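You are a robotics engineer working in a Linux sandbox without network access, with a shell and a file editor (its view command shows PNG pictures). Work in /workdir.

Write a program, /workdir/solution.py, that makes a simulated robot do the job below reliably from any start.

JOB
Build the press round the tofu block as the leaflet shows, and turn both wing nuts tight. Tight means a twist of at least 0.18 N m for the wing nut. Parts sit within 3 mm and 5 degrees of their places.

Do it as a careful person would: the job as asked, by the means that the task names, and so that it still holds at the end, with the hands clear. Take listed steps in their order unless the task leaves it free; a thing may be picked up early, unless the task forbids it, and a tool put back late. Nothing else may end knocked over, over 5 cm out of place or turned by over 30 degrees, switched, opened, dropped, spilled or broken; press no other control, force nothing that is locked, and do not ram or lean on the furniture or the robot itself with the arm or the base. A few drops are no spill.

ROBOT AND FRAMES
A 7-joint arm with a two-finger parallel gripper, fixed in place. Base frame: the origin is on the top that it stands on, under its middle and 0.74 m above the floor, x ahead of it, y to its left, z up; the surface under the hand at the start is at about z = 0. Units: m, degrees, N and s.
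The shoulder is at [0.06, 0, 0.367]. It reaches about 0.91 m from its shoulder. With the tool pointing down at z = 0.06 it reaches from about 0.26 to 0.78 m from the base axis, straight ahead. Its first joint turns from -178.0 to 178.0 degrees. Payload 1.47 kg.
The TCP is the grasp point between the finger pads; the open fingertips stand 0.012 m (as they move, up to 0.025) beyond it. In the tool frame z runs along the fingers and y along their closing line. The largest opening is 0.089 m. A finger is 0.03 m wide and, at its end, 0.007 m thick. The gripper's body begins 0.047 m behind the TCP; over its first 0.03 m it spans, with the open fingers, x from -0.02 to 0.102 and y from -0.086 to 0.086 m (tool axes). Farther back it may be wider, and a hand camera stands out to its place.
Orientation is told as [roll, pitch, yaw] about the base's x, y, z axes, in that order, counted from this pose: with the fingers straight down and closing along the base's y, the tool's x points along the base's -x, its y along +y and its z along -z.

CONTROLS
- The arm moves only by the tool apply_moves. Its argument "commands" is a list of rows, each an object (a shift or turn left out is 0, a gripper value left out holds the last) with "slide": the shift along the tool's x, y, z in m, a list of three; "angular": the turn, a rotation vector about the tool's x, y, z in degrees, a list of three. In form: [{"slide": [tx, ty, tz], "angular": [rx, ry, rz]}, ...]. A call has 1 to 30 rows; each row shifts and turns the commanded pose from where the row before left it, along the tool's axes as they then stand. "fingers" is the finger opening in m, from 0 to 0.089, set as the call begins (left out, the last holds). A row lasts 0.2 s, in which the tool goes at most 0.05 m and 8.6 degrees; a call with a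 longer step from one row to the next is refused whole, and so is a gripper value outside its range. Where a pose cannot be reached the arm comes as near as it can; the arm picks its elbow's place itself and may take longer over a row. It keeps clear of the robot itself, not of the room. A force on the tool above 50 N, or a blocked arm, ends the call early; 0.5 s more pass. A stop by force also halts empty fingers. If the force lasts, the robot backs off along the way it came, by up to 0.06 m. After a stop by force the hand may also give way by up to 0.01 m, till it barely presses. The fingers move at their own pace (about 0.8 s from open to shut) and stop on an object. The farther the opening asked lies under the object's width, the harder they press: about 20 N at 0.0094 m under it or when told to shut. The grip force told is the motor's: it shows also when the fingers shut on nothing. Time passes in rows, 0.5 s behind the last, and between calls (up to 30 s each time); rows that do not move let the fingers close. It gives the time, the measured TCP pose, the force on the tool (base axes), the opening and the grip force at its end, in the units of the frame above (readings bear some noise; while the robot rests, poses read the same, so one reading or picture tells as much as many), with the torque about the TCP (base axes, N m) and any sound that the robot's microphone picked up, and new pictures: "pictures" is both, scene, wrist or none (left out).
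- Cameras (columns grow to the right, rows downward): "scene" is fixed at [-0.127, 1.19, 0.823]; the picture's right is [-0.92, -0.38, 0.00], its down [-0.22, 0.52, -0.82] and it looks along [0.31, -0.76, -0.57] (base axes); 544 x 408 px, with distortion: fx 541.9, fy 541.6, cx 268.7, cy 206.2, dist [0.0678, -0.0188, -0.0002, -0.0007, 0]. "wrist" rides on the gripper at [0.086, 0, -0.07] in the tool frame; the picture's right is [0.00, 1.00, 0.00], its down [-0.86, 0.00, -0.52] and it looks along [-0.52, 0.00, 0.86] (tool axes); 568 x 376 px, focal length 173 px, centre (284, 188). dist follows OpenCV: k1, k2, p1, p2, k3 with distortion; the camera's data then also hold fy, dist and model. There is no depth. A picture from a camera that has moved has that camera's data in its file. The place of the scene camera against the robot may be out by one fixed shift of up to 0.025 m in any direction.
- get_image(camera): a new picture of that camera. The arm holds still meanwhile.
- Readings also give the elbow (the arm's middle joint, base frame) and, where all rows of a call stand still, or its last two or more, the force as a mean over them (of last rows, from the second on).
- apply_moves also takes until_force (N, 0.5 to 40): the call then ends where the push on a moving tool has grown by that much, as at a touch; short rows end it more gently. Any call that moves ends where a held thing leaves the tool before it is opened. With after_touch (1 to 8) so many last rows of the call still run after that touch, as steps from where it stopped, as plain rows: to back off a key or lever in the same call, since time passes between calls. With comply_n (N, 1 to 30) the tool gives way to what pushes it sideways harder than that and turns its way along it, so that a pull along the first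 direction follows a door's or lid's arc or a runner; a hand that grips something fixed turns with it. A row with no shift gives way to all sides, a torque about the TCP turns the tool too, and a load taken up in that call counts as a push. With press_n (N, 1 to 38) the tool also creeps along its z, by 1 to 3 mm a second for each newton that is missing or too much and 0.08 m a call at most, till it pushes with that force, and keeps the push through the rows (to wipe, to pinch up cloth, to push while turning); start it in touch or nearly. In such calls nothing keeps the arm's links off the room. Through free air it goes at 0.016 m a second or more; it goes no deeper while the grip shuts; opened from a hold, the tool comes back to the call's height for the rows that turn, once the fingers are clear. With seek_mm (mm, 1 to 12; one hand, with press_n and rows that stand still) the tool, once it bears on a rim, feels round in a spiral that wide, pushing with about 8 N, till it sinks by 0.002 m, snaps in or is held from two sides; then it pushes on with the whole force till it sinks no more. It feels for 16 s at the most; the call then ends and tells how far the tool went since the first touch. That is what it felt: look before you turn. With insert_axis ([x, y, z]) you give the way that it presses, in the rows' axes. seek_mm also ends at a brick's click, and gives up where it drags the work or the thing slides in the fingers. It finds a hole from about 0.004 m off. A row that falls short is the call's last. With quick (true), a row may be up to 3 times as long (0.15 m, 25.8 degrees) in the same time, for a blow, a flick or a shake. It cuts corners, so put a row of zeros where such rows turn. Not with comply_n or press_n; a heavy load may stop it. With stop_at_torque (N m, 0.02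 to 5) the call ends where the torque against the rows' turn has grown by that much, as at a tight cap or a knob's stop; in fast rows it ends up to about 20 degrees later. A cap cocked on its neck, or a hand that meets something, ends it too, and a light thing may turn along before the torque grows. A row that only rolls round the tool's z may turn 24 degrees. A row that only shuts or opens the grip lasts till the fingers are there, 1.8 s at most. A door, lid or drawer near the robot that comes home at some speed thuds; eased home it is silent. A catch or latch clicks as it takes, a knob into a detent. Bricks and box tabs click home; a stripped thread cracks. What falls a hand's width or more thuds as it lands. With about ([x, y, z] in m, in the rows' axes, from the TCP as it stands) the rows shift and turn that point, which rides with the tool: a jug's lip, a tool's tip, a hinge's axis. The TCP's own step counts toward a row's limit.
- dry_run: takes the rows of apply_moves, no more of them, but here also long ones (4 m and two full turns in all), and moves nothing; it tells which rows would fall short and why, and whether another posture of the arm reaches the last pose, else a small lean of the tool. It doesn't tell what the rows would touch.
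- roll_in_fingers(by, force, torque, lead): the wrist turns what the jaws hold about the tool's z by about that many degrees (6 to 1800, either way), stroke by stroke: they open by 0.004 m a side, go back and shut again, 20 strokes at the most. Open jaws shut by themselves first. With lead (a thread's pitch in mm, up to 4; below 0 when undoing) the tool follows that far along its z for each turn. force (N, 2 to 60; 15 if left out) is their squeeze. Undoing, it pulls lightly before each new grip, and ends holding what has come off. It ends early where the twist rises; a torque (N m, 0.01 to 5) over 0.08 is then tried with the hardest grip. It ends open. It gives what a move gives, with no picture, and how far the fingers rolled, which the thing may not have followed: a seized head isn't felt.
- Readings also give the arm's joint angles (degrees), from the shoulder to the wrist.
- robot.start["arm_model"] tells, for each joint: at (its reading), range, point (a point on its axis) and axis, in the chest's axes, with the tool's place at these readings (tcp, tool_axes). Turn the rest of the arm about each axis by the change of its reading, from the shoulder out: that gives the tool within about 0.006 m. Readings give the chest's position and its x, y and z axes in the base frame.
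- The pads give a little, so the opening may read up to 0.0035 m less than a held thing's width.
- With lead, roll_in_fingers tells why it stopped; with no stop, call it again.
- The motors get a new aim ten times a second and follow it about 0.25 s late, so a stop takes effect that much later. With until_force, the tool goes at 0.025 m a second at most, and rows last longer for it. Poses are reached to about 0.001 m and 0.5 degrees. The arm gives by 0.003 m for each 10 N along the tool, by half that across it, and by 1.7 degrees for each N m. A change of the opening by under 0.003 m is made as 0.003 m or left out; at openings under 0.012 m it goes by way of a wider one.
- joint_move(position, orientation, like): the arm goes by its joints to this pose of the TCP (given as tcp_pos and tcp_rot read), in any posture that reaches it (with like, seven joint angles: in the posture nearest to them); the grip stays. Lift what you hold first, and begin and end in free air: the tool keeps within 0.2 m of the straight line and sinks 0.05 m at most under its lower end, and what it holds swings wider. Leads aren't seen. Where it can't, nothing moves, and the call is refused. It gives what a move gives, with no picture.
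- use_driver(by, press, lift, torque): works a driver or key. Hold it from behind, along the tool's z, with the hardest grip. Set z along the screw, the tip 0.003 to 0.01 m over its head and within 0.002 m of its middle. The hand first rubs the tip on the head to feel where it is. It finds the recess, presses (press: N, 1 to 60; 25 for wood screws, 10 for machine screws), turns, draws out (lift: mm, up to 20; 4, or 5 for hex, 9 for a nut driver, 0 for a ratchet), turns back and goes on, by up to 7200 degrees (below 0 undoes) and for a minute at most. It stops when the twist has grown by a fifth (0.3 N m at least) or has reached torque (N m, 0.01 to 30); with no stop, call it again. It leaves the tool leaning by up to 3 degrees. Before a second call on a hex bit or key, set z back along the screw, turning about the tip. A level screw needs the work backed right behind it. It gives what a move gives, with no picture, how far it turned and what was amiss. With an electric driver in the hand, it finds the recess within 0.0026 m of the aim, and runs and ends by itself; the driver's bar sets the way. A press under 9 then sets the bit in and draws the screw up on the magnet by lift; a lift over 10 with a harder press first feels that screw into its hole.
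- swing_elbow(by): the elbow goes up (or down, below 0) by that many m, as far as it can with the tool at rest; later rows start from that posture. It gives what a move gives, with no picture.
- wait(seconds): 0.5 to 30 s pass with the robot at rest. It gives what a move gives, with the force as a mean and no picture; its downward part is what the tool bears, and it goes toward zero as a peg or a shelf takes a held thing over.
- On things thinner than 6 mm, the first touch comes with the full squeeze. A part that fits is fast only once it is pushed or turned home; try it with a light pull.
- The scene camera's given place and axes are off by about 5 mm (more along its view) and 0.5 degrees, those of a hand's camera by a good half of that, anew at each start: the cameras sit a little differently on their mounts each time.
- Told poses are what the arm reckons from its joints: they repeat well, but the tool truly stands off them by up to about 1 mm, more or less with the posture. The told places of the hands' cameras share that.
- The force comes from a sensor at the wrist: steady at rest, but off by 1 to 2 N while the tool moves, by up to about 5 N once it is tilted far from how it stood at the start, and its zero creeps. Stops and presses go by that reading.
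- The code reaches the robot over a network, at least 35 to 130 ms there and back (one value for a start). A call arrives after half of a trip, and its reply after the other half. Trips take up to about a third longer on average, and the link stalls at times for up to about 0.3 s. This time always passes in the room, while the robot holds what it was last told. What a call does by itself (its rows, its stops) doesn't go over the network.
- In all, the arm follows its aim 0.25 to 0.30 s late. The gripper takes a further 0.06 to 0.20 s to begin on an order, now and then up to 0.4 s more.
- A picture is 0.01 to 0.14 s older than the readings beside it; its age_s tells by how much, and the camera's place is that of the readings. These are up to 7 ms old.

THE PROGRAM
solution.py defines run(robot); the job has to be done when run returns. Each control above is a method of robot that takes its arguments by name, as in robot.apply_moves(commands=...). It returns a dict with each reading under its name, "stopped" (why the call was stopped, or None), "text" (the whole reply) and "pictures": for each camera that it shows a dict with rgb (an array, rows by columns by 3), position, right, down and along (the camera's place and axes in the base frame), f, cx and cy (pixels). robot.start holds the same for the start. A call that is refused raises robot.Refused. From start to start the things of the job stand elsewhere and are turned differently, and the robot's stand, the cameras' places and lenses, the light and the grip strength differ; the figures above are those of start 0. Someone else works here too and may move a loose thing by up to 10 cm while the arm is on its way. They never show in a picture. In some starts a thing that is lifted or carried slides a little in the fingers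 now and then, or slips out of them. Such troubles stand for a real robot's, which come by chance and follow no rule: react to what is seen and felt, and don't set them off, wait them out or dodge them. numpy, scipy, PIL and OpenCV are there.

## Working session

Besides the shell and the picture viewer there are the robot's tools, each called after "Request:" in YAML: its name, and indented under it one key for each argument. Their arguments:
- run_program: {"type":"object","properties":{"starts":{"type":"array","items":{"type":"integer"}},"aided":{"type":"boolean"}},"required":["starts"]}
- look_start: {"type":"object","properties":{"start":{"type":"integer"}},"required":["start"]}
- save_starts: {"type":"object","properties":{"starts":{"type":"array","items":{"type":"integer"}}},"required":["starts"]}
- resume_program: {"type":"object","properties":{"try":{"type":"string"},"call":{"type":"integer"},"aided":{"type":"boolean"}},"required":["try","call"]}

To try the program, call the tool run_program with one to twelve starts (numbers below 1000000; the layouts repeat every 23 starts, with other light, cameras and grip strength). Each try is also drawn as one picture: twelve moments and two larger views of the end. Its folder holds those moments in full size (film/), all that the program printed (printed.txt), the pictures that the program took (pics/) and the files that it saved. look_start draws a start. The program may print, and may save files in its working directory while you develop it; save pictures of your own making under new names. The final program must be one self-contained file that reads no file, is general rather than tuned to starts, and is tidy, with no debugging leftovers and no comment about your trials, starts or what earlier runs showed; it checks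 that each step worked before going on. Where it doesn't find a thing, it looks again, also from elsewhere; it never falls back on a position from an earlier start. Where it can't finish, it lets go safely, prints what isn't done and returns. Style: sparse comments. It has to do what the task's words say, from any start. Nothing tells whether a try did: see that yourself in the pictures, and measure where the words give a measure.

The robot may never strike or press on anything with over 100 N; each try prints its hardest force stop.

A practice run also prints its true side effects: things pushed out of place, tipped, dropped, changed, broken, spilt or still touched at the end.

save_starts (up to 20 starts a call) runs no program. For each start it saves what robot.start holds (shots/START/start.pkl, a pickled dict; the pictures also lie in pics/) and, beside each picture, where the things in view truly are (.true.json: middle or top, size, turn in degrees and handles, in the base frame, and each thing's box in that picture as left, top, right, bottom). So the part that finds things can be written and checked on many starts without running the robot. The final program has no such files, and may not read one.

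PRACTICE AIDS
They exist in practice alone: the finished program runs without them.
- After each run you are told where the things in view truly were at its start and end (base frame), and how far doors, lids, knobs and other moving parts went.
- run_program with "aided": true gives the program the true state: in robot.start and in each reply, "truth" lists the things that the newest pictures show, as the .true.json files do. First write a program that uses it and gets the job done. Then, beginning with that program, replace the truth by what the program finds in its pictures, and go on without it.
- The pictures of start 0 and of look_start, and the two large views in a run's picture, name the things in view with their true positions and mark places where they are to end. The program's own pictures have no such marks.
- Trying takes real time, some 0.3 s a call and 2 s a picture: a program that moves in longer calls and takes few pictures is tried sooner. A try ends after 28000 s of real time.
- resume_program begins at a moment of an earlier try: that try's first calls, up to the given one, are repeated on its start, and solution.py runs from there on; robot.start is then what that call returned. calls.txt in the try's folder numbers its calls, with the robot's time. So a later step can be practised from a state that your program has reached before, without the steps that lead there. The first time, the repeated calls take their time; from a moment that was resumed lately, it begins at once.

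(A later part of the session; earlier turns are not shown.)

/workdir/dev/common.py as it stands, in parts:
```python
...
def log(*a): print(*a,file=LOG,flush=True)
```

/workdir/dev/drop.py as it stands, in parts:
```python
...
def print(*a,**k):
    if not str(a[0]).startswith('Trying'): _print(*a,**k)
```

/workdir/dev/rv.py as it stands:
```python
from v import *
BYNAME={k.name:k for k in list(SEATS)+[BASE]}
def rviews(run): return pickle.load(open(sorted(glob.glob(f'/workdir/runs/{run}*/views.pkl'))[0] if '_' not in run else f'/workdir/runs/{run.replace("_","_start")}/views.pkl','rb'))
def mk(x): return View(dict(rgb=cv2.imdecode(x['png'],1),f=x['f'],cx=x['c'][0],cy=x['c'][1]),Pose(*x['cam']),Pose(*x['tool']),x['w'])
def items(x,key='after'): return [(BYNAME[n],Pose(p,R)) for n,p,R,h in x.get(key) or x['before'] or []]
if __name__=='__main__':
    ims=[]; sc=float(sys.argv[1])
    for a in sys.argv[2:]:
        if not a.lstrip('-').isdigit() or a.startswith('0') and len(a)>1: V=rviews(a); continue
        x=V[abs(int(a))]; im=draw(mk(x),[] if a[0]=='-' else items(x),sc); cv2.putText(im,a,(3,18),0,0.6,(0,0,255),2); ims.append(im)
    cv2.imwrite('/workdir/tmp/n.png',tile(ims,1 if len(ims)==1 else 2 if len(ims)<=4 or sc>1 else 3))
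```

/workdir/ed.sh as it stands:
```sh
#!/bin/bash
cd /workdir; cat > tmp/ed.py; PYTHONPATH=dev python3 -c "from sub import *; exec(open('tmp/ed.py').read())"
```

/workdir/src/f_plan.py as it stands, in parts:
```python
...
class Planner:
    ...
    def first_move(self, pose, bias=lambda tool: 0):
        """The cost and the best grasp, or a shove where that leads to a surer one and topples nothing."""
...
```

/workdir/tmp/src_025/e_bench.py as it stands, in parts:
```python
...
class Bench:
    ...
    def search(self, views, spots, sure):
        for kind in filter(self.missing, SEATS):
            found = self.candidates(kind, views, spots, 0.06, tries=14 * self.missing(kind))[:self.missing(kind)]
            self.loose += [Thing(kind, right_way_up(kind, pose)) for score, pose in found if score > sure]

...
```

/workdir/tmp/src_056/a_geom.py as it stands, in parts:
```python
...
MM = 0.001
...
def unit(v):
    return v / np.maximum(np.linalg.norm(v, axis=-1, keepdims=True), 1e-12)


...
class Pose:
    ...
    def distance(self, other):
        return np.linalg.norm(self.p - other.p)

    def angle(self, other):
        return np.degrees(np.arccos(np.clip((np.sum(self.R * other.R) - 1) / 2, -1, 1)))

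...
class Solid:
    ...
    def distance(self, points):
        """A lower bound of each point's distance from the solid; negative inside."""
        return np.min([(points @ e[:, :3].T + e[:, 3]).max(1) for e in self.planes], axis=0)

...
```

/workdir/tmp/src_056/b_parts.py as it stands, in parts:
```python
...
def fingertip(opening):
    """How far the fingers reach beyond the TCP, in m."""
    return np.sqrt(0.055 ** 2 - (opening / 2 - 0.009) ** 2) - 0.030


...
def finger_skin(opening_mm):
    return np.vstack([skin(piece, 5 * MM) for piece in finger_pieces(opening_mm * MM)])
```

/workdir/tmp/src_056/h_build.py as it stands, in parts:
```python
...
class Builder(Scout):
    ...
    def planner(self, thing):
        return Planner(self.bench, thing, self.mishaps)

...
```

View /workdir/tmp/n.png

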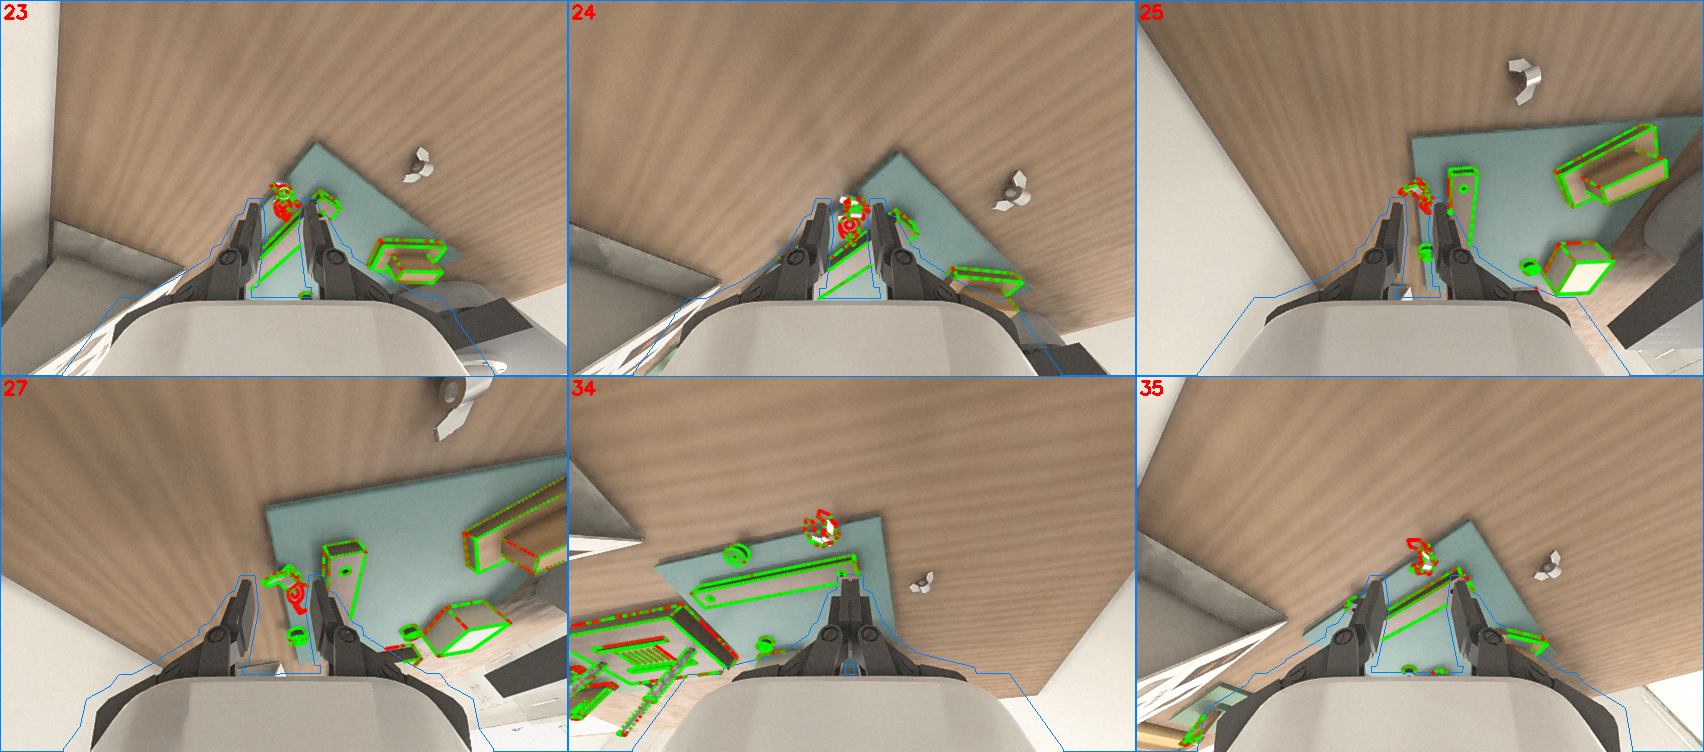

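Request:
run_program:
  starts: [100,103,104]
  aided: true

```text
start 100: the program ran to its end; ended at 662 s after 367 calls; force stops 0; side effects: none; picture: runs/063_start100/film.png
truly, at the start (base frame, m): tofu press base middle [0.351, 0.279, 0.07], turned -91.0 degrees; tofu block middle [0.214, 0.039, 0.028], turned -89.0 degrees; long mould side middle [0.198, 0.561, 0.041], turned -90.0 degrees; short mould side middle [0.348, 0.561, 0.037], turned -90.0 degrees; black collar middle [0.277, 0.085, 0.016], turned -13.0 degrees; long mould side middle [0.273, 0.561, 0.041], turned -90.0 degrees; short mould side middle [0.423, 0.562, 0.037], turned -90.0 degrees; black collar middle [0.359, 0.031, 0.016], turned -16.0 degrees; press lid middle [0.255, -0.209, 0.028], turned -51.0 degrees; press bar middle [0.411, -0.033, 0.018], turned -89.0 degrees; wing nut middle [0.462, -0.078, 0.019], turned -127.0 degrees; wing nut middle [0.309, -0.076, 0.019], turned 120.0 degrees; tofu press leaflet middle [0.597, 0.278, 0.133], turned -91.0 degrees; green board middle [0.313, 0.581, 0.011], turned -90.0 degrees
truly, at the end (base frame, m): tofu press base middle [0.351, 0.279, 0.07], turned -91.0 degrees; tofu block middle [0.214, 0.039, 0.028], turned -89.0 degrees; long mould side middle [0.198, 0.561, 0.041], turned -90.0 degrees; short mould side middle [0.348, 0.561, 0.037], turned -90.0 degrees; black collar middle [0.277, 0.085, 0.016], turned -13.0 degrees; long mould side middle [0.273, 0.561, 0.041], turned -90.0 degrees; short mould side middle [0.423, 0.562, 0.037], turned -90.0 degrees; black collar middle [0.359, 0.031, 0.016], turned -16.0 degrees; press lid middle [0.255, -0.21, 0.028], turned -51.0 degrees; press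 bar middle [0.411, -0.033, 0.018], turned -89.0 degrees; wing nut middle [0.462, -0.039, 0.019], turned -105.0 degrees; wing nut middle [0.31, -0.074, 0.019], turned 130.0 degrees; teal board middle [0.311, -0.034, 0.005], turned -89.0 degrees; tofu press leaflet middle [0.597, 0.278, 0.133], turned -91.0 degrees
((-14,), 0) .X..............
cpu 124 pics 79 clock 661.9

start 103: the program ran to its end; ended at 637 s after 364 calls; force stops 0; side effects: none; picture: runs/063_start103/film.png
truly, at the start (base frame, m): tofu press base middle [0.335, 0.282, 0.07], turned -83.0 degrees; tofu block middle [0.237, 0.062, 0.028], turned 129.0 degrees; long mould side middle [0.198, 0.57, 0.041], turned -90.0 degrees; short mould side middle [0.348, 0.57, 0.037], turned -90.0 degrees; black collar middle [0.347, 0.06, 0.016], turned -40.0 degrees; long mould side middle [0.273, 0.57, 0.041], turned -90.0 degrees; short mould side middle [0.423, 0.57, 0.037], turned -90.0 degrees; black collar middle [0.453, 0.008, 0.016], turned -112.0 degrees; press lid middle [0.22, -0.09, 0.03], turned -80.0 degrees; press bar middle [0.404, -0.03, 0.018], turned -92.0 degrees; wing nut middle [0.315, -0.019, 0.019], turned 45.0 degrees; wing nut middle [0.478, -0.059, 0.009], turned 127.0 degrees; tofu press leaflet middle [0.595, 0.32, 0.133], turned -91.0 degrees; teal board middle [0.304, -0.027, 0.005], turned -92.0 degrees
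truly, at the end (base frame, m): tofu press base middle [0.335, 0.282, 0.07], turned -83.0 degrees; tofu block middle [0.237, 0.062, 0.028], turned 129.0 degrees; long mould side middle [0.198, 0.57, 0.041], turned -90.0 degrees; short mould side middle [0.348, 0.57, 0.037], turned -90.0 degrees; black collar middle [0.347, 0.06, 0.016], turned -40.0 degrees; long mould side middle [0.273, 0.57, 0.041], turned -90.0 degrees; short mould side middle [0.423, 0.57, 0.037], turned -90.0 degrees; black collar middle [0.453, 0.008, 0.016], turned -112.0 degrees; press lid middle [0.22, -0.09, 0.03], turned -80.0 degrees; press bar middle [0.404, -0.03, 0.018], turned -92.0 degrees; wing nut middle [0.316, -0.021, 0.019], turned 53.0 degrees; wing nut middle [0.5, -0.091, 0.009], turned 127.0 degrees; teal board middle [0.304, -0.027, 0.005], turned -92.0 degrees; tofu press leaflet middle [0.595, 0.32, 0.133], turned -91.0 degrees
((-14,), 0) ................
cpu 103 pics 84 clock 637.2

start 104: the program ran to its end; ended at 1289 s after 558 calls; force stops 2, the hardest at 50 N; side effects: none; picture: runs/063_start104/film.png
truly, at the start (base frame, m): tofu press base middle [0.302, 0.333, 0.07], turned -89.0 degrees; tofu block middle [0.208, 0.104, 0.028], turned -89.0 degrees; long mould side middle [0.198, 0.62, 0.041], turned -90.0 degrees; short mould side middle [0.348, 0.62, 0.037], turned -90.0 degrees; black collar middle [0.273, 0.112, 0.016], turned -173.0 degrees; long mould side middle [0.273, 0.62, 0.041], turned -90.0 degrees; short mould side middle [0.423, 0.62, 0.037], turned -90.0 degrees; black collar middle [0.456, 0.059, 0.016], turned 22.0 degrees; press lid middle [0.235, -0.077, 0.03], turned 34.0 degrees; press bar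 middle [0.404, 0.031, 0.018], turned -89.0 degrees; wing nut middle [0.461, -0.063, 0.019], turned 126.0 degrees; wing nut middle [0.362, -0.139, 0.009], turned 105.0 degrees; tofu press leaflet middle [0.59, 0.388, 0.133], turned -90.0 degrees
truly, at the end (base frame, m): tofu press base middle [0.302, 0.333, 0.07], turned -89.0 degrees; tofu block middle [0.208, 0.104, 0.028], turned -89.0 degrees; long mould side middle [0.198, 0.62, 0.041], turned -90.0 degrees; short mould side middle [0.348, 0.62, 0.037], turned -90.0 degrees; black collar middle [0.273, 0.112, 0.016], turned -173.0 degrees; long mould side middle [0.273, 0.62, 0.041], turned -90.0 degrees; short mould side middle [0.423, 0.62, 0.037], turned -90.0 degrees; black collar middle [0.456, 0.059, 0.016], turned 22.0 degrees; press lid middle [0.235, -0.077, 0.03], turned 34.0 degrees; press bar middle [0.404, 0.031, 0.018], turned -89.0 degrees; wing nut middle [0.413, -0.124, 0.019], turned -66.0 degrees; wing nut middle [0.363, -0.173, 0.009], turned 62.0 degrees; teal board middle [0.304, 0.03, 0.005], turned -89.0 degrees
((-14,), 0) X....XX.X...XX..
cpu 328 pics 174 clock 1288.7
```

```bash
cd /workdir; L=runs/063_start104/log.txt; grep -n "RESULT" $L | cut -c1-200; grep -n "above\|limit\|50 N" $L | cut -c1-260; grep -n "RESULT.*False" -B9 $L | grep -v "m [0-9]* 5 \|m [0-9]* [23] \[ 0.  0. -6" | cut -c1-200 | sed -n 1,52p
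```

```text
129:RESULT ((-14,), 0) False roll 0 [(28.0, 0.4), (27.5, 0.1)] in tool [-8.   0.  14.6] rpy [-88.7   0.  -90. ] v28
173:RESULT ((-14,), 0) True roll 18 [(41.9, 27.8), (41.9, 27.8)] in tool [-8.  0. 19.] rpy [-89.1   9.  -90. ] v37
215:RESULT ((-14,), 0) True roll 19 [(41.9, 28.3), (41.9, 27.2)] in tool [-12.    0.   19.3] rpy [-88.5   9.6 -90. ] v46
257:RESULT ((-14,), 0) True roll 18 [(41.9, 28.0), (41.9, 27.7)] in tool [-12.    0.   19.2] rpy [-89.4   9.1 -90. ] v55
299:RESULT ((-14,), 0) True roll 18 [(41.9, 28.1), (41.9, 28.2)] in tool [-12.    0.   19.1] rpy [-88.7   9.2 -90. ] v64
341:RESULT ((-14,), 0) False roll 19 [(25.6, 7.5), (27.5, 0.1)] in tool [-12.    0.   19.1] rpy [-88.8   9.3 -90. ] v73
385:RESULT ((-14,), 0) False roll 20 [(31.7, 0.0), (27.5, 0.0)] in tool [-12.    0.   19.4] rpy [-88.8   9.9 -90. ] v82
429:RESULT ((-14,), 0) True roll 20 [(41.9, 28.1), (41.9, 28.1)] in tool [-16.    0.1  19.6] rpy [-86.6  10.1 -90. ] v91
471:RESULT ((-14,), 0) False roll 20 [(28.5, 0.0), (28.5, 0.1)] in tool [-16.    0.1  19.4] rpy [-86.3  10.  -90. ] v100
556:RESULT ((-14,), 0) True roll 19 [(41.9, 27.5), (41.9, 28.5)] in tool [-12.    0.   19.2] rpy [-88.6   9.5 -90. ] v117
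598:RESULT ((-14,), 0) True roll 19 [(41.9, 28.1), (41.9, 28.0)] in tool [-8.   0.  19.1] rpy [-88.8   9.3 -90. ] v126
640:RESULT ((-14,), 0) True roll 16 [(41.9, 27.6), (41.9, 28.2)] in tool [-12.   -0.   18.6] rpy [-90.   8. -90.] v135
683:RESULT ((-14,), 0) False roll 20 [(28.5, 0.0), (27.5, 0.7)] in tool [-4.   0.  19.6] rpy [-89.3  10.2 -90. ] v144
735:RESULT ((-14,), 0) False roll 14 [(28.0, 10.3), (28.5, 0.1)] in tool [-12.    0.   19.3] rpy [-88.4   9.6 -90. ] v155
779:RESULT ((-14,), 0) True roll 18 [(41.9, 27.7), (41.9, 28.2)] in tool [-20.    0.   19.1] rpy [-88.5   9.2 -90. ] v164
821:RESULT ((-14,), 0) True roll 19 [(41.9, 27.5), (41.9, 28.0)] in tool [-20.    0.1  19.2] rpy [-88.2   9.5 -90. ] v173
431:  m 294 1 [0. 0. 0.] {'fingers': 0.0519} t 666.8 [ 449.  -102.9   39.1] [-10.0, -0.3, 108.6] w 49.6 g 0.9 F [-0.5, 0.2, 0.5] T [-0.02, -0.07, 0.02] stopped in row 1: the force on the tool passed its limit at 
468:  m 318 1 [0. 0. 0.] {'fingers': 0.0279} t 730.0 [ 449.8 -104.8   41.9] [-10.2, 0.0, 107.7] w 28.5 g 0.0 F [-0.5, -0.4, 0.1] T [0.08, -0.05, 0.02] stopped in row 1: the force on the tool passed its limit at 
120- = recognise 0.6916 wing nut [460.  -63.8  19. ] rpy [ 91.3  -0.  126.1]  TRUE d [-1.  -0.8  0. ] yaw 126.0 tilt 90 v27
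121-> reach_for wing nut [460.  -63.8  19. ] rpy [ 91.3  -0.  126.1] . call 81
122-   m 82 2 [ 0.1 -0.1  6. ] {'fingers': 0.052} t 196.2 [466.1 -58.8  56.7] [0.0, -0.1, -143.8] w 51.5 g 0.0 F [0.1, -0.1, 0.1] T [0.01, 0.0, 0.01] 
123-   m 83 11 [ 0.   0.  21.9] {'until_force': 4} t 199.1 [466.7 -58.6  34.6] [-0.1, -0.2, -143.8] w 51.5 g 0.2 F [0.2, 0.0, 0.2] T [0.0, 0.03, 0.02] 
124-   m 84 10 [0. 0. 7.] {'until_force': 3} t 200.8 [467.1 -58.9  32.6] [-0.1, -0.1, -143.8] w 52.0 g 0.5 F [0.0, 0.2, 0.2] T [0.0, 0.0, 0.0] stopped in row 6: the force on the tool changed by as muc
125-   m 85 1 [ 0.   0.  -0.9] {} t 201.6 [466.9 -58.9  33.4] [-0.1, -0.2, -143.8] w 51.5 g 0.0 F [0.2, -0.1, -0.1] T [0.0, 0.02, 0.0] 
126-  m 86 1 [0. 0. 0.] {'fingers': 0.028} t 202.8 [467.6 -59.4  35. ] [-0.1, -0.1, -143.8] w 28.0 g 0.4 F [-0.1, -0.3, 3.6] T [0.05, 0.05, 0.02] 
129:RESULT ((-14,), 0) False roll 0 [(28.0, 0.4), (27.5, 0.1)] in tool [-8.   0.  14.6] rpy [-88.7   0.  -90. ] v28
--
332- = recognise 0.7292 wing nut [447.  -79.6  19. ] rpy [ 91.2 -18.6  55.3]  TRUE d [-1.   0.4  0. ] yaw 56.0 tilt 90 v72
333-> reach_for wing nut [447.  -79.6  19. ] rpy [ 91.2 -18.6  55.3] . call 226
334-   m 227 2 [0.1 1.7 6. ] {'fingers': 0.0519} t 519.1 [453.4 -92.3  61.7] [-9.5, 0.2, 145.2] w 52.5 g 0.0 F [-0.3, 0.0, 0.6] T [-0.01, -0.05, 0.04] 
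335-   m 228 12 [ 0.  -0.2 22.7] {'until_force': 4} t 522.1 [455.1 -88.6  39.1] [-9.5, 0.2, 145.2] w 52.5 g 0.0 F [-0.3, 0.0, 0.5] T [-0.02, -0.03, 0.04] 
336-   m 229 10 [0.  1.1 6.9] {'until_force': 3} t 523.6 [455.3 -89.2  37.5] [-9.5, 0.2, 145.2] w 52.5 g 0.0 F [-0.2, 0.2, 0.7] T [-0.04, -0.03, 0.05] stopped in row 4: the force on the tool changed b
337-   m 230 1 [ 0.  -0.1 -0.9] {} t 524.4 [455.2 -89.2  38.5] [-9.5, 0.2, 145.2] w 52.5 g 0.0 F [-0.1, -0.2, 0.4] T [0.02, -0.01, 0.06] 
338-  m 231 1 [0. 0. 0.] {'fingers': 0.0279} t 526.9 [457.6 -91.   44.4] [-9.1, 0.2, 145.3] w 25.6 g 7.5 F [0.3, 0.9, 7.5] T [0.0, 0.14, 0.04] stopped in row 1: the held thing left the tool; the comma
339-  m 232 2 [ 0.  -0.9 -5.9] {} t 527.5 [455.2 -91.1  44.2] [-9.2, -0.3, 145.4] w 29.6 g 0.6 F [-0.3, 0.2, 0.4] T [-0.03, -0.03, 0.03] stopped in row 2: the held thing left the tool; the commande
341:RESULT ((-14,), 0) False roll 19 [(25.6, 7.5), (27.5, 0.1)] in tool [-12.    0.   19.1] rpy [-88.8   9.3 -90. ] v73
--
376- = recognise 0.6962 wing nut [447.  -84.9  19. ] rpy [ 91.2 -19.8  33.9]  TRUE d [-1.   0.1  0. ] yaw 35.0 tilt 90 v81
377-> reach_for wing nut [447.  -84.9  19. ] rpy [ 91.2 -19.8  33.9] . call 255
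378-   m 256 2 [0.3 1.9 6. ] {'fingers': 0.0519} t 588.0 [447.9 -99.1  62. ] [-10.0, -0.2, 124.0] w 51.5 g 0.1 F [-0.2, 0.0, 0.5] T [-0.01, -0.02, 0.04] 
379-   m 257 12 [ 0.1 -0.2 22.9] {'until_force': 4} t 591.0 [450.9 -96.8  39.3] [-10.0, -0.2, 124.0] w 51.5 g 0.0 F [-0.5, -0.2, 0.2] T [0.03, -0.06, 0.05] 
380-   m 258 10 [0.  1.2 6.9] {'until_force': 3} t 592.5 [450.7 -97.   37.5] [-10.0, -0.1, 123.9] w 51.5 g 0.1 F [-0.4, -0.2, 0.4] T [0.02, -0.03, 0.04] stopped in row 5: the force on the tool changed
381-   m 259 1 [ 0.  -0.2 -0.9] {} t 593.3 [450.8 -96.8  38.6] [-10.0, -0.2, 124.0] w 51.5 g 0.0 F [-0.3, -0.2, 0.6] T [0.03, -0.03, 0.04] 
382-  m 260 1 [0. 0. 0.] {'fingers': 0.0279} t 594.9 [453.9 -97.7  44.1] [-9.8, 0.1, 124.1] w 31.7 g 0.0 F [-0.3, -0.5, 2.4] T [0.01, -0.03, 0.04] stopped in row 1: the held thing left the tool; the c
383-  m 261 2 [ 0.  -1.  -5.9] {} t 595.9 [453.5 -97.6  49.8] [-9.8, 0.1, 124.1] w 27.5 g 0.1 F [-0.8, 0.0, 0.2] T [0.0, -0.1, 0.03] 
385:RESULT ((-14,), 0) False roll 20 [(31.7, 0.0), (27.5, 0.0)] in tool [-12.    0.   19.4] rpy [-88.8   9.9 -90. ] v82
--
462- = recognise 0.673 wing nut [446.8 -87.1  19.1] rpy [ 93.7 -20.   17.7]  TRUE d [-1.2  0.9  0.1] yaw 19.0 tilt 90 v99
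463-> reach_for wing nut [446.8 -87.1  19.1] rpy [ 93.7 -20.   17.7] . call 313
464-   m 314 2 [0.6 2.3 6. ] {'fingers': 0.0519} t 722.1 [ 444.7 -104.4   62.5] [-9.9, -0.1, 107.6] w 51.2 g 0.1 F [-0.5, -0.4, 0.4] T [0.07, -0.05, 0.03] 
465-   m 315 12 [ 0.  -0.2 23.7] {'until_force': 4} t 725.1 [ 449.1 -103.6   38.8] [-9.9, -0.1, 107.5] w 51.2 g 0.0 F [-0.4, -0.1, 0.3] T [0.03, -0.04, 0.02] 
466-   m 316 10 [0.  1.2 6.9] {'until_force': 3} t 727.1 [ 449.  -103.6   37.5] [-9.8, -0.1, 107.5] w 51.2 g 0.1 F [-0.5, 0.2, 0.6] T [-0.01, -0.05, 0.02] stopped in row 7: the force on the tool chang
467-   m 317 1 [ 0.  -0.2 -0.9] {} t 727.9 [ 448.7 -103.4   38.4] [-9.9, -0.1, 107.5] w 51.2 g 0.0 F [-0.4, -0.2, 0.3] T [0.04, -0.05, 0.02] 
468-  m 318 1 [0. 0. 0.] {'fingers': 0.0279} t 730.0 [ 449.8 -104.8   41.9] [-10.2, 0.0, 107.7] w 28.5 g 0.0 F [-0.5, -0.4, 0.1] T [0.08, -0.05, 0.02] stopped in row 1: the force on the tool passed it
469-  m 319 2 [ 0.  -1.1 -5.9] {} t 731.0 [ 449.9 -104.7   48.2] [-10.3, 0.1, 107.7] w 28.5 g 0.0 F [-0.6, -0.3, 0.1] T [0.06, -0.08, 0.03] 
471:RESULT ((-14,), 0) False roll 20 [(28.5, 0.0), (28.5, 0.1)] in tool [-16.    0.1  19.4] rpy [-86.3  10.  -90. ] v100
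--
674- = recognise 0.6962 wing nut [ 416.3 -126.5   19. ] rpy [ 90.7 -20.4 -38.7]  TRUE d [ 0.3  0.5 -0. ] yaw -35.0 tilt 90 v143
675-> reach_for wing nut [ 416.3 -126.5   19. ] rpy [ 90.7 -20.4 -38.7] . call 454
676-   m 455 2 [-0.5  2.3  6. ] {'fingers': 0.0519} t 1057.6 [ 408.4 -124.6   61.7] [-10.4, 0.1, 51.3] w 52.5 g 0.1 F [-0.2, -0.1, 0.2] T [0.03, -0.05, 0.02] 
677-   m 456 12 [ 0.  -0.1 22.4] {'until_force': 4} t 1060.6 [ 410.9 -127.1   38.6] [-10.4, 0.2, 51.3] w 52.5 g 0.1 F [-0.1, -0.5, 0.1] T [0.08, 0.0, 0.02] 
678-   m 457 10 [0.  1.2 6.9] {'until_force': 3} t 1062.2 [ 411.3 -127.    37.8] [-10.3, 0.2, 51.3] w 52.5 g 0.4 F [-0.1, 0.1, 1.0] T [0.06, -0.01, 0.02] stopped in row 5: the force on the tool change
679-   m 458 1 [ 0.  -0.2 -0.9] {} t 1063.0 [ 411.  -127.1   38.8] [-10.4, 0.2, 51.2] w 52.5 g 0.1 F [0.2, -0.1, 0.2] T [0.03, 0.04, 0.01] 
680-  m 459 1 [0. 0. 0.] {'fingers': 0.0279} t 1064.7 [ 413.9 -128.5   44.9] [-10.5, 0.0, 51.4] w 28.5 g 0.0 F [0.8, -0.2, 9.8] T [0.11, 0.15, 0.02] 
681-  m 460 2 [ 0.  -1.1 -5.9] {} t 1065.7 [ 413.2 -128.7   45.6] [-10.3, 0.0, 51.2] w 25.6 g 18.9 F [0.4, -0.3, 1.9] T [0.04, -0.02, 0.02] stopped in row 1: the held thing left the tool; the commande
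683:RESULT ((-14,), 0) False roll 20 [(28.5, 0.0), (27.5, 0.7)] in tool [-4.   0.  19.6] rpy [-89.3  10.2 -90. ] v144
--
726- = recognise 0.6854 wing nut [ 415.9 -126.1   19. ] rpy [ 91.6 -19.2 -57.5]  TRUE d [ 0.9 -0.1 -0. ] yaw -55.0 tilt 90 v153
727-   m 490 10 [-0.2  8.1 47.6] {'until_force': 6} t 1136.2 [ 402.7 -127.2   67.6] [-9.6, 0.2, 32.8] w 51.5 g 0.1 F [0.0, 0.0, 0.1] T [0.02, 0.01, 0.0] 
728- = recognise 0.6952 wing nut [ 415.9 -126.    18.9] rpy [ 89.8 -14.  -53.8]  TRUE d [ 0.9 -0.  -0.1] yaw -55.0 tilt 90 v154
```

```bash
cd /workdir; cat > dev/t58.py <<'E'
import glob,re,sys,numpy as np
from scipy.spatial.transform import Rotation as Ro
num=lambda s:np.array(re.findall(r'-?\d+\.?\d*',s),float)
for f in sorted(glob.glob(f'/workdir/runs/{sys.argv[1]}*/log.txt')):
    L=open(f).read().split('\n'); print(f)
    for i,l in enumerate(L):
        if not l.startswith('RESULT'): continue
        j=max(k for k in range(i) if '> reach_for' in L[k]); a=re.findall(r'\[[^\]]*\]',L[j]); p,rpy=num(a[0]),num(a[1]); R=Ro.from_euler('xyz',rpy,degrees=True).as_matrix()
        d=num(re.search(r'TRUE d (\[[^\]]*\])',L[j-1])[1]); ty=float(re.search(r'yaw (-?[\d.]+)',L[j-1])[1])
        M=[x for x in L[j:i] if x.split()[:1]==['m']]; T=[[num(b) for b in re.findall(r'\[[^\]]*\]',x)] for x in M]
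        g=[k for k,x in enumerate(M) if 'fingers' in x][1]; t=T[g-1]; Rt=Ro.from_euler('xyz',t[2],degrees=True).as_matrix()@np.diag([-1,1,-1]); loc=Rt.T@(p-d-t[1])
        low=-np.sign(Rt[2,1]) if abs(Rt[2,1])>0.05 else -np.sign(R[2,0])*np.sign(R[:,0]@Rt[:,1])
        print('ok ' if 'True' in l else 'BAD',f'z{p[2]:.0f} roll{abs(rpy[1]):.0f} lean{abs(np.degrees(np.arcsin(Rt[2,1]))):.0f} off{loc[1]*low:+.1f} x{loc[0]:.0f} dyaw{(rpy[2]-ty+90)%180-90:+.0f} z',[round(x[1][2]-round(p[2]),1) for x in T[1:-2]],'Fz',[x[3][2] for x in T[g:-2]])
E
python3 dev/t58.py 063 | sed 's/np.float64//g'; sed -n 426,432p runs/063_start104/log.txt | cut -c1-220
```

```text
/workdir/runs/063_start100/log.txt
ok  z19 roll20 lean10 off-0.4 x-8 dyaw+0 z [(19.8), (18.7), (19.5), (19.5)] Fz [(0.6)]
BAD z19 roll23 lean11 off-0.4 x-4 dyaw-0 z [(20.4), (19.4), (20.4), (25.5)] Fz [(11.8)]
ok  z19 roll20 lean10 off-0.6 x-4 dyaw+1 z [(19.8), (18.4), (19.6), (19.5)] Fz [(0.4)]
ok  z19 roll17 lean9 off-0.3 x-3 dyaw+0 z [(19.6), (18.0), (19.1), (19.1)] Fz [(0.5)]
ok  z19 roll19 lean10 off-0.2 x-4 dyaw+1 z [(20.7), (18.5), (19.6), (19.6)] Fz [(0.4)]
ok  z19 roll18 lean9 off+0.7 x-4 dyaw+1 z [(19.4), (18.3), (19.3), (19.3)] Fz [(0.8)]
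ok  z19 roll19 lean10 off-1.0 x-7 dyaw+1 z [(20.1), (18.4), (19.3), (19.3)] Fz [(0.5)]
ok  z19 roll17 lean8 off+0.2 x-3 dyaw+0 z [(19.3), (17.9), (19.2), (19.3)] Fz [(0.9)]
ok  z19 roll19 lean10 off-0.8 x-4 dyaw-0 z [(19.7), (18.4), (19.6), (19.5)] Fz [(0.6)]
ok  z19 roll16 lean8 off+0.2 x-3 dyaw-0 z [(19.2), (17.9), (18.8), (18.9)] Fz [(0.7)]
ok  z19 roll19 lean9 off-0.5 x-7 dyaw+0 z [(20.2), (18.5), (19.2), (19.3)] Fz [(0.6)]
ok  z19 roll18 lean9 off+0.1 x-3 dyaw+0 z [(19.3), (17.8), (19.2), (19.2)] Fz [(0.3)]
ok  z19 roll18 lean9 off-0.4 x-8 dyaw-0 z [(19.8), (18.1), (19.1), (19.1)] Fz [(0.5)]
ok  z19 roll18 lean9 off+0.5 x-3 dyaw+1 z [(19.8), (18.1), (19.2), (19.2)] Fz [(0.8)]
ok  z19 roll18 lean9 off-0.2 x-4 dyaw+0 z [(20.2), (18.2), (19.3), (19.3)] Fz [(0.9)]
ok  z19 roll18 lean9 off-0.2 x-3 dyaw+1 z [(19.9), (18.0), (19.1), (19.2)] Fz [(0.7)]
/workdir/runs/063_start103/log.txt
ok  z19 roll18 lean9 off-0.5 x-8 dyaw+0 z [(20.1), (18.2), (19.2), (19.2)] Fz [(-0.5)]
ok  z19 roll18 lean9 off-0.4 x-8 dyaw-0 z [(20.1), (18.0), (19.0), (19.1)] Fz [(-0.2)]
ok  z19 roll16 lean8 off+0.1 x-7 dyaw-1 z [(19.5), (17.5), (18.7), (18.7)] Fz [(-0.1)]
ok  z19 roll18 lean9 off-0.3 x-8 dyaw+0 z [(19.9), (18.3), (19.1), (19.1)] Fz [(-0.4)]
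ok  z19 roll18 lean9 off-0.1 x-8 dyaw+1 z [(20.3), (18.3), (19.2), (19.2)] Fz [(-0.6)]
ok  z19 roll18 lean9 off+0.1 x-6 dyaw-0 z [(19.7), (18.2), (19.2), (19.2)] Fz [(-0.5)]
ok  z19 roll18 lean9 off-0.4 x-7 dyaw-0 z [(20.0), (18.0), (19.2), (19.1)] Fz [(-0.6)]
ok  z19 roll19 lean10 off+0.0 x-7 dyaw+1 z [(19.9), (18.4), (19.2), (19.3)] Fz [(-0.3)]
ok  z19 roll17 lean8 off+0.4 x-7 dyaw-0 z [(19.0), (17.9), (18.9), (19.0)] Fz [(0.0)]
ok  z19 roll16 lean8 off+0.1 x-8 dyaw-1 z [(19.2), (17.6), (19.0), (19.0)] Fz [(-0.3)]
ok  z19 roll18 lean9 off+0.2 x-7 dyaw+0 z [(19.8), (18.1), (19.1), (19.0)] Fz [(-0.6)]
ok  z19 roll16 lean8 off+0.1 x-7 dyaw-1 z [(19.5), (17.5), (18.5), (18.5)] Fz [(-0.2)]
ok  z19 roll17 lean9 off-0.8 x-7 dyaw-1 z [(19.8), (17.9), (18.8), (18.8)] Fz [(-0.6)]
ok  z19 roll18 lean9 off+0.1 x-7 dyaw-0 z [(20.0), (18.1), (19.1), (19.2)] Fz [(-0.1)]
ok  z19 roll18 lean9 off+0.8 x-7 dyaw-1 z [(19.7), (18.3), (19.3), (19.3)] Fz [(-0.2)]
ok  z19 roll17 lean9 off-0.2 x-8 dyaw-1 z [(19.7), (17.9), (19.0), (19.1)] Fz [(0.2)]
/workdir/runs/063_start104/log.txt
BAD z19 roll0 lean0 off+0.2 x-7 dyaw+0 z [(15.6), (13.6), (14.4), (16.0)] Fz [(3.6)]
ok  z19 roll18 lean9 off-0.1 x-7 dyaw-0 z [(19.9), (18.2), (19.1), (19.3)] Fz [(0.5)]
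ok  z19 roll19 lean9 off-0.5 x-12 dyaw+0 z [(19.9), (18.5), (19.2), (19.2)] Fz [(0.5)]
ok  z19 roll18 lean9 off-0.0 x-11 dyaw-0 z [(19.5), (18.0), (19.1), (19.2)] Fz [(0.6)]
ok  z19 roll18 lean9 off+0.1 x-10 dyaw-1 z [(19.8), (18.1), (19.1), (19.2)] Fz [(0.6)]
BAD z19 roll19 lean9 off-0.2 x-11 dyaw-1 z [(20.1), (18.5), (19.5), (25.4)] Fz [(7.5)]
BAD z19 roll20 lean10 off-0.8 x-11 dyaw-1 z [(20.3), (18.5), (19.6), (25.1)] Fz [(2.4)]
ok  z19 roll20 lean10 off+0.3 x-15 dyaw-1 z [(20.2), (18.6), (19.7), (19.8)] Fz [(0.4)]
BAD z19 roll20 lean10 off-0.6 x-15 dyaw-1 z [(19.8), (18.5), (19.4), (22.9)] Fz [(0.1)]
ok  z19 roll19 lean10 off-0.3 x-12 dyaw+0 z [(19.9), (18.3), (19.3), (19.5)] Fz [(0.4)]
ok  z19 roll18 lean9 off+0.4 x-8 dyaw+0 z [(19.6), (18.1), (19.1), (19.3)] Fz [(0.7)]
ok  z19 roll16 lean8 off+0.2 x-11 dyaw+0 z [(19.1), (17.7), (18.5), (18.7)] Fz [(0.8)]
BAD z19 roll20 lean10 off-0.2 x-3 dyaw-4 z [(19.6), (18.8), (19.8), (25.9)] Fz [(9.8)]
BAD z19 roll14 lean4 off+0.9 x-11 dyaw+1 z [(19.9), (24.6)] Fz [(9.9)]
ok  z19 roll18 lean9 off+0.4 x-20 dyaw+1 z [(19.7), (18.1), (19.0), (19.0)] Fz [(0.3)]
ok  z19 roll19 lean9 off-0.5 x-19 dyaw+0 z [(19.5), (18.4), (19.2), (19.3)] Fz [(0.4)]
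  m 289 1 [0. 0. 0.] {'fingers': 0.0279} t 662.2 [ 448.7 -103.1   38.8] [-10.1, -0.2, 108.6] w 41.9 g 28.1 F [-0.5, -0.1, 0.4] T [0.03, -0.02, 0.02] 
  m 290 2 [ 0.  -1.1 -5.9] {} t 663.2 [ 448.9 -103.3   44.1] [-10.1, -0.2, 108.6] w 41.9 g 27.7 F [-0.6, 0.0, 0.0] T [0.01, -0.08, 0.02] 
  m 291 5 [0. 0. 0.] {} t 664.9 [ 448.9 -103.3   44.8] [-10.1, -0.2, 108.6] w 41.9 g 28.1 F [-0.2, 0.0, 0.1] T [0.0, -0.02, 0.03] 
RESULT ((-14,), 0) True roll 20 [(41.9, 28.1), (41.9, 28.1)] in tool [-16.    0.1  19.6] rpy [-86.6  10.1 -90. ] v91
  m 293 2 [0.  1.  5.4] {} t 666.0 [ 449.  -102.9   39.2] [-10.1, -0.2, 108.6] w 41.9 g 27.5 F [-0.4, -0.1, 0.0] T [0.01, -0.05, 0.03] 
  m 294 1 [0. 0. 0.] {'fingers': 0.0519} t 666.8 [ 449.  -102.9   39.1] [-10.0, -0.3, 108.6] w 49.6 g 0.9 F [-0.5, 0.2, 0.5] T [-0.02, -0.07, 0.02] stopped in row 1: the force on the tool passed its limit at 
  m 295 4 [ -0.2   0.  -35. ] {} t 668.2 [ 442.5 -104.2   74.1] [-10.0, -0.3, 108.6] w 42.4 g 0.1 F [-0.3, -0.1, 0.4] T [0.03, -0.03, 0.03] 
```

```bash
cd /workdir; ./ed.sh <<'E'
sub('f_plan','unit(pose.x + unit(pose.x * [1, 1, 0]))','unit(pose.x * [1, 1, 0.36])')
sub('h_build','''        tips = tool(finger_skin(round(grasp.width / MM)))
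''','''        tips, open_tips = (tool(finger_skin(round(opening / MM))) for opening in (grasp.width, grasp.opening))
''')
sub('h_build','fingertip(grasp.width) - fingertip(grasp.opening) + max(spare, 0)','open_tips[:, 2].min() - tips[:, 2].min() + max(spare, 0)')
sub('h_build','''        while len(views) < 7:
            if len(views) < 4:
                grasp = planner.first_move(thing.pose, bias)[1]
''','''        def near_last(tool):
            return tool.angle(last) < 16 and tool.distance(last) < 0.012

        while len(views) < 7:
            plan = planner.first_move(thing.pose, bias)[1]
            if len(views) < 4 or (plan and near_last(thing.pose @ plan.tool)):
                grasp = plan
''')
sub('h_build','if looks and (tool.angle(last) > 16 or tool.distance(last) > 0.012):','if looks and not near_last(tool):')
E
cat src/e_bench.py
```

```text
# ---------------------------------------------------------------- what lies where

SURE = 0.3


class Thing:
    def __init__(self, kind, pose):
        self.kind, self.pose = kind, pose

    def __iter__(self):
        return iter((self.kind, self.pose))

    top = property(lambda self: self.pose(self.kind.corners)[:, 2].max())


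def clearance(points, things):
    return min(kind.distance(pose.inv()(points)).min() for kind, pose in things)


class Bench:
    def __init__(self, base):
        self.base = Thing(BASE, base)
        self.boards, self.fixtures, self.loose, self.seated = [], [Thing(ROBOT_STAND, Pose())], [], []
        self.leads = {kind: [] for kind in SEATS}  # scored poses at which missing parts were sighted from afar
        self.phantoms = []  # things that seemed to be there, but weren't from close by

    def things(self, but=None):
        return [t for t in [self.base] + self.fixtures + self.loose + self.seated if t is not but]

    def backdrop(self):
        """The things whose looks may pass for a part."""
        return [Thing(STUDS, self.base.pose)] + [thing for thing in self.fixtures if thing.kind is not HOLDERS]

    def floor(self, points, margin=0.0):
        """The height of the table, board or base plate under the points. margin widens the latter two."""
        level = np.zeros(np.shape(points)[:-1])
        for kind, pose in self.boards + [self.base]:
            size = kind.pieces[0].max(0)
            within = np.all(np.abs(pose.inv()(points))[..., :2] < size[:2] + margin, axis=-1)
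            level = np.where(within, size[2], level)
        return level

    def riders(self):
        return [(kind, self.base.pose.inv() @ pose) for kind, pose in self.seated]

    def fit_press(self, starts, views, hidden_by=()):
        """Follows the press by all its parts, then by the base's own edges. Returns how sure that is."""
        pose, score = best_fit(BASE, starts, views, hidden_by, FLAT, (5, 3, 2, 2), riders=self.riders())
        if score > SURE:
            self.move_base(pose.at_height(0))
            self.move_base(fit(*self.base, views, [*self.seated, *hidden_by], FLAT, (3, 2, 2))[0])
        return score

    def move_base(self, pose):
        for thing, (_, offset) in zip(self.seated, self.riders()):
            thing.pose = pose @ offset
        self.base.pose = pose

    def find_surroundings(self, views):
        def best(kind, found):
            return max((fit(kind, pose, views_of(pose.p, views, 4, 0.15), slack=FLAT, reaches=(12, 9, 6, 4, 3, 2))
                        for _, pose in itertools.islice(apart(found, 0.03, 5), 25)),
                       key=lambda result: result[1], default=(None, 0))

        middle = self.base.pose.p
        for kind in RACK, BOARD:
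            pose, score = best(kind, sightings(kind, kind.rests, views, middle, 0.5))
            self.boards += [Thing(kind, pose)] * int(score > SURE)
        facing = [(middle + turn(Z, yaw) @ (0.3 * Y), [(turn(Z, yaw), 1)]) for yaw in range(0, 360, 6)]
        pose, score = best(LEAFLET, [s for spot, rests in facing
                                     for s in sightings(LEAFLET, rests, views_of(spot, views, 4, 0.15), spot, 0.1)])
        self.fixtures += [Thing(BACKDROP, pose)] * int(score > SURE)

    def read_rack(self, rack, views):
        """Finds which way round the rack lies, and the sides that stand in its holders."""
        ways = []
        for pose in (rack @ Pose(R=turn(Z, yaw)) for yaw in range(0, 360, 90)):
            holders = Thing(HOLDERS, pose)
            sides = [Thing(kind, kind.resting(pose @ seat(*at), at[2] * MM)) for kind, at in RACK_SLOTS]
            fits = [self.settle(*side, views_of(side.pose.p, views), [holders] + [s for s in sides if s is not side])
                    for side in sides]
            seen = [Thing(side.kind, place) for side, (score, place) in zip(sides, fits) if score > SURE]
            ways.append((sum(score for score, _ in fits), holders, seen))
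        _, holders, seen = max(ways, key=lambda way: way[0])
        self.fixtures.append(holders)
        self.loose += seen

    def settle(self, kind, pose, views, others):
        """Fits a loose thing to the pictures, lying flat or propped up. Returns how sure that is, and the pose."""
        def nearest_other(pose):
            return clearance(pose(kind.surface[::5]), [t for t in others if t.kind not in (BACKDROP, ROBOT_STAND)])

        def height(pose):
            points = pose(kind.surface)
            return (points[:, 2] - self.floor(points, -3 * MM)).min()

        if not views:
            return 0.0, pose
        levels = sorted(set(self.floor(pose(kind.corners * 1.15))) | {float(self.floor(pose.p))},
                        key=lambda level: level != self.floor(pose.p))
        slack = TIPPED if kind is NUT and pose.tilt > 45 else FLAT
        pose = right_way_up(kind, pose)
        flat = kind.levelled(pose)
        found, score = best_fit(kind, [kind.resting(flat, level) for level in levels], views, others, slack)
        if len(levels) > 1 or nearest_other(pose) < 0.01 or pose.angle(flat) > 20:
            propped, better = best_fit(kind, [pose, found], views, others, PROPPED, (6, 6, 4, 3, 2, 2))
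            for _ in range(2):
                if height(propped) < -MM or nearest_other(propped) > 6 * MM:
                    lowered = views[-1].cast(propped.p[None], propped.p[2] - height(propped))[0]
                    propped, better = fit(kind, Pose(lowered, propped.R), views, others, TIPPED, (3, 2, 2))
            if better > score + 0.05 and -3 * MM < min(height(propped), max(nearest_other(propped), 0)) < 6 * MM:
                found, score, slack = propped, better, TIPPED
        for axis in (unit(np.cross(Z, found.x)), found.x)[:1 + (kind is not BAR)] if kind.radius > 0.05 else ():
            starts = [found.shifted(step * MM * axis) for step in (0, -7, 7)]
            found, score = best_fit(kind, starts, views, others, slack, (4, 3, 2, 2))
        if kind is BAR:
            found, contrast = by_bores(found, views, others)
            found, score = fit(kind, found, views, others, slack, (3, 2, 2))
        else:
            contrast = colour_contrast(kind, found, views, lookalikes(kind, others), self.backdrop())
        return score * np.sqrt(np.clip(contrast / 0.45, 0, 1)), right_way_up(kind, found)

    def vacant(self, pose, but=None):
        """Whether a pose lies on or near the boards, and outside all known things."""
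        middle = pose.p[None]
        return clearance(middle, self.boards + [self.base]) < 0.2 and clearance(middle, self.things(but)) > 2 * MM

    def candidates(self, kind, rests, views, spots, radius, but=None, tries=8):
        """Scored poses for things of a kind near the spots, best first."""
        others = self.things(but)
        found = [sighting for spot in spots for sighting in
                 sightings(kind, rests, views_of(spot, views), spot, radius, lookalikes(kind, others))]
        likely = (pose for _, pose in apart(found, kind.radius / 2, 25) if self.vacant(pose, but))
        fitted = [self.settle(kind, pose, views_of(pose.p, views), others) for pose in itertools.islice(likely, tries)]
        return [(score, pose) for score, pose in fitted if score > SURE and self.vacant(pose, but)]

    def free_seats(self, kind):
        taken = [self.base.pose.inv() @ thing.pose for thing in self.seated if thing.kind is kind]
        return [seat for seat in SEATS[kind] if all(seat.distance(other) > 0.02 for other in taken)]

    def parts_left(self):
        return [kind for kind in SEATS for _ in self.free_seats(kind)]

    def seats_under(self, thing):
        """The free seat in which a part sits, if any. A nut may be anywhere on its thread."""
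        kind, pose = thing.kind, self.base.pose.inv() @ thing.pose
        distance, angle = (2.4 * MM, 2) if kind is TOFU else (4.5 * MM, 4)
        if kind is NUT:
            pose = Pose(pose.p - Z * np.clip(pose.p[2] - SEATS[NUT][0].p[2], 0, 8 * MM), swing(Z, pose.z))
        return [seat for seat in self.free_seats(kind)
                if seat.distance(pose) < distance and seat.angle(nearest_twin(kind, pose, seat)) < angle]

    def fit_in_seat(self, kind, seat, views, thing=None):
        """How sure it is that a part sits in or near a seat, and its pose."""
        others, starts = self.things(thing), [self.base.pose @ seat]
        if kind is NUT:
            starts = [starts[0] @ Pose(lift * MM * Z, turn(Z, yaw)) for lift in (0, 3, 7) for yaw in range(0, 180, 20)]
        if thing:
            starts += [kind.levelled(thing.pose).at_height(seat.p[2])] + [thing.pose] * (kind is not TOFU)
        pose, score = best_fit(kind, starts, views, others, FLAT if kind is TOFU else SEATED, (5, 3, 2, 2))
        if kind is not BAR:
            contrast = colour_contrast(kind, pose, views, lookalikes(kind, others), self.backdrop())
            score *= np.sqrt(np.clip(contrast / (0.15 if kind is SHORT_SIDE else 0.25), 0, 1))
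        return score, pose

    def missing(self, kind):
        return len(SEATS[kind]) - sum(thing.kind is kind for thing in self.loose + self.seated)

    def on_floor(self, points):
        return np.column_stack([points[:, :2], self.floor(points)])

    def follow_leads(self, sure):
        """Takes the missing parts to be at the best of their sightings, as far as these are sure enough."""
        for kind, leads in self.leads.items():
            marks = [pose for other, pose in self.phantoms if other is kind]
            rated = [(score * 0.7 ** sum(mark.distance(pose) < 0.015 for mark in marks), pose) for score, pose in leads]
            for score, pose in apart(rated, 0.02):
                seated = any((self.base.pose @ seat).distance(pose) < 0.015 for seat in self.free_seats(kind))
                if score > sure and self.missing(kind) and (seated or self.vacant(pose)):
                    self.loose.append(Thing(kind, pose))
                    leads[:] = [lead for lead in leads if lead[1].distance(pose) > 0.02]

    def rummage(self, kind, views, spot, radius, but=None):
        """Scored poses for things of a kind that may lie any way up near a spot, or on top of the press."""
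        spots = self.on_floor(level_grid(spot, 0, radius * 0.6, int(radius > 0.06)).reshape(-1, 3))
        found = self.candidates(kind, kind.rests, views, spots, min(radius, 0.06), but, 14)
        levels = [0.005]
        if self.base.pose.distance(Pose(spot * [1, 1, 0])) < radius + 0.12:
            levels += [BASE_TOP * MM, *{round(thing.top / 0.02) * 0.02 for thing in self.seated}]
        for level in levels:
            found += self.candidates(kind, TUMBLES, views, [np.append(spot[:2], level)], radius, but, 14)
        return found

    def take_stock(self, views, sure):
        """Looks for the parts that aren't accounted for: on the boards first, then farther round them."""
        grid = level_grid(self.base.pose.p, 0, 0.12, 7).reshape(-1, 3)
        distance = np.min([np.linalg.norm(grid - pose.p, axis=1) for _, pose in self.boards + [self.base]], axis=0)
        for spots in self.on_floor(grid[distance < 0.22]), self.on_floor(grid[distance < 0.4]):
            for kind in filter(self.missing, SEATS):
                self.leads[kind] += self.candidates(kind, kind.rests, views, spots, 0.06, tries=14 * self.missing(kind))
            self.follow_leads(sure)
```

```bash
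cd /workdir; cat dev/t52.py; grep -n "^ *wing nut \[" runs/057_start104/log.txt runs/063_start104/log.txt
```

```text
"replays take_stock on the survey's views; prints the weakest true score and the best phantom of each kind"
from st import *
import re
def mk(x,m=Pose()): return View(dict(rgb=cv2.imdecode(x['png'],1),f=x['f'],cx=x['c'][0],cy=x['c'][1]),Pose(*x['cam'])@m,Pose(*x['tool']),x['w'])
seen=set()
for f in sorted(glob.glob('/workdir/runs/*/views.pkl'))[::-1]:
    run=f.split('/')[-2]; lay=int(run.split('start')[1])%23
    if lay in seen or lay%2!=int(sys.argv[1]): continue
    try:
        S=pickle.load(open(f.replace('views','states'),'rb')); L=open(f.replace('views.pkl','log.txt')).read()
        if 'survey' not in L[:300] or not S: continue
    except Exception: continue
    seen.add(lay); V=pickle.load(open(f,'rb')); d=S[min(S)]; m=Pose(*d['mount']); b=bench_of(d); old=b.loose
    b.loose=[t for t in old if t.kind in(LONG_SIDE,SHORT_SIDE)]
    views=[mk(x,m) for x in V[:7]]+[mk(x) for x in V[11:15]]
    leads={}
    fl=b.follow_leads
    def spy(s):
        for k,l in b.leads.items(): leads.setdefault(k,[]).extend(l)
        fl(s)
    b.follow_leads=spy
    b.take_stock(views,0.5); b.follow_leads(0.4); out=[]
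    for k in (TOFU,LID,BAR,COLLAR,NUT):
        T=[t for t in old if t.kind is k]; l=leads.get(k,[])
        tr=[max([s for s,p in l if p.distance(t.pose)<0.006],default=0) for t in T]
        ph=max([s for s,p in l if all(p.distance(t.pose)>0.02 for t in T)],default=0)
        ok=all(any(t.kind is k and t.pose.distance(o.pose)<0.006 for t in b.loose) for o in T)
        out.append(f"{k.name[-3:]} {min(tr,default=-1):.2f}/{ph:.2f}{'' if ok else '!!'}")
    print(run,' '.join(out),flush=True)
runs/057_start104/log.txt:56:     wing nut [ 361.1 -139.3    9.9] rpy [ 84.8 -22.7 105.9]
runs/057_start104/log.txt:57:     wing nut [460.5 -63.1  19.3] rpy [ 88.6  -0.5 126.3]
runs/063_start104/log.txt:56:     wing nut [ 360.9 -139.1    9.8] rpy [ 85.3 -20.7 105. ]
runs/063_start104/log.txt:57:     wing nut [460.4 -63.2  19.2] rpy [ 88.6   1.5 125.7]
```

```bash
cd /workdir; sed -n 58,104p runs/057_start104/log.txt | grep -v "^ *[mj] \|travel" | cut -c1-200; cd dev; python3 rv.py 0.8 057_104 15 16 17 18 19 20
```

```text
> find wing nut call 39
> approach wing nut [ 361.1 -139.3    9.9] rpy [ 84.8 -22.7 105.9] . call 39
 = recognise 0.7077 wing nut [ 361.3 -139.9    9. ] rpy [ 88.4 -22.4 105.4]  TRUE d [-0.7 -0.9 -0. ] yaw 105.0 tilt 88 v15
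 = recognise 0.6892 wing nut [ 361.3 -139.8    8.9] rpy [ 88.2 -22.2 104.4]  TRUE d [-0.7 -0.8 -0.1] yaw 105.0 tilt 88 v16
> push wing nut [ 361.3 -139.8    8.9] rpy [ 88.2 -22.2 104.4] . call 44
 > reach_for wing nut [ 361.3 -139.8    8.9] rpy [ 88.2 -22.2 104.4] . call 44
 > recover wing nut [ 350.1 -180.     8.2] rpy [ 88.2 -22.2 104.4] call 50
> find wing nut call 52
 > look_round [0.3014 0.3325 0.    ] 80 call 52
  > look_at [0.3014 0.3325 0.    ] -80 call 52
  > look_at [0.3014 0.3325 0.    ] 80 call 55
 > look_round [0.3117 0.6394 0.    ] 80 call 57
  > look_at [0.3117 0.6394 0.    ] -80 call 57
  > look_at [0.3117 0.6394 0.    ] 80 call 59
 > look_round [0.3035 0.0292 0.    ] 80 call 61
  > look_at [0.3035 0.0292 0.    ] -80 call 61
  > look_at [0.3035 0.0292 0.    ] 80 call 63
 = lead 0.58 wing nut [451.2 -51.4  28.1] rpy [-17.8 -69.2 152.6]  TRUE d [-8.8  9.6  9.1] yaw 126.0 tilt 90 v22
> approach wing nut [460.5 -63.1  19.3] rpy [ 88.6  -0.5 126.3] . call 65
```

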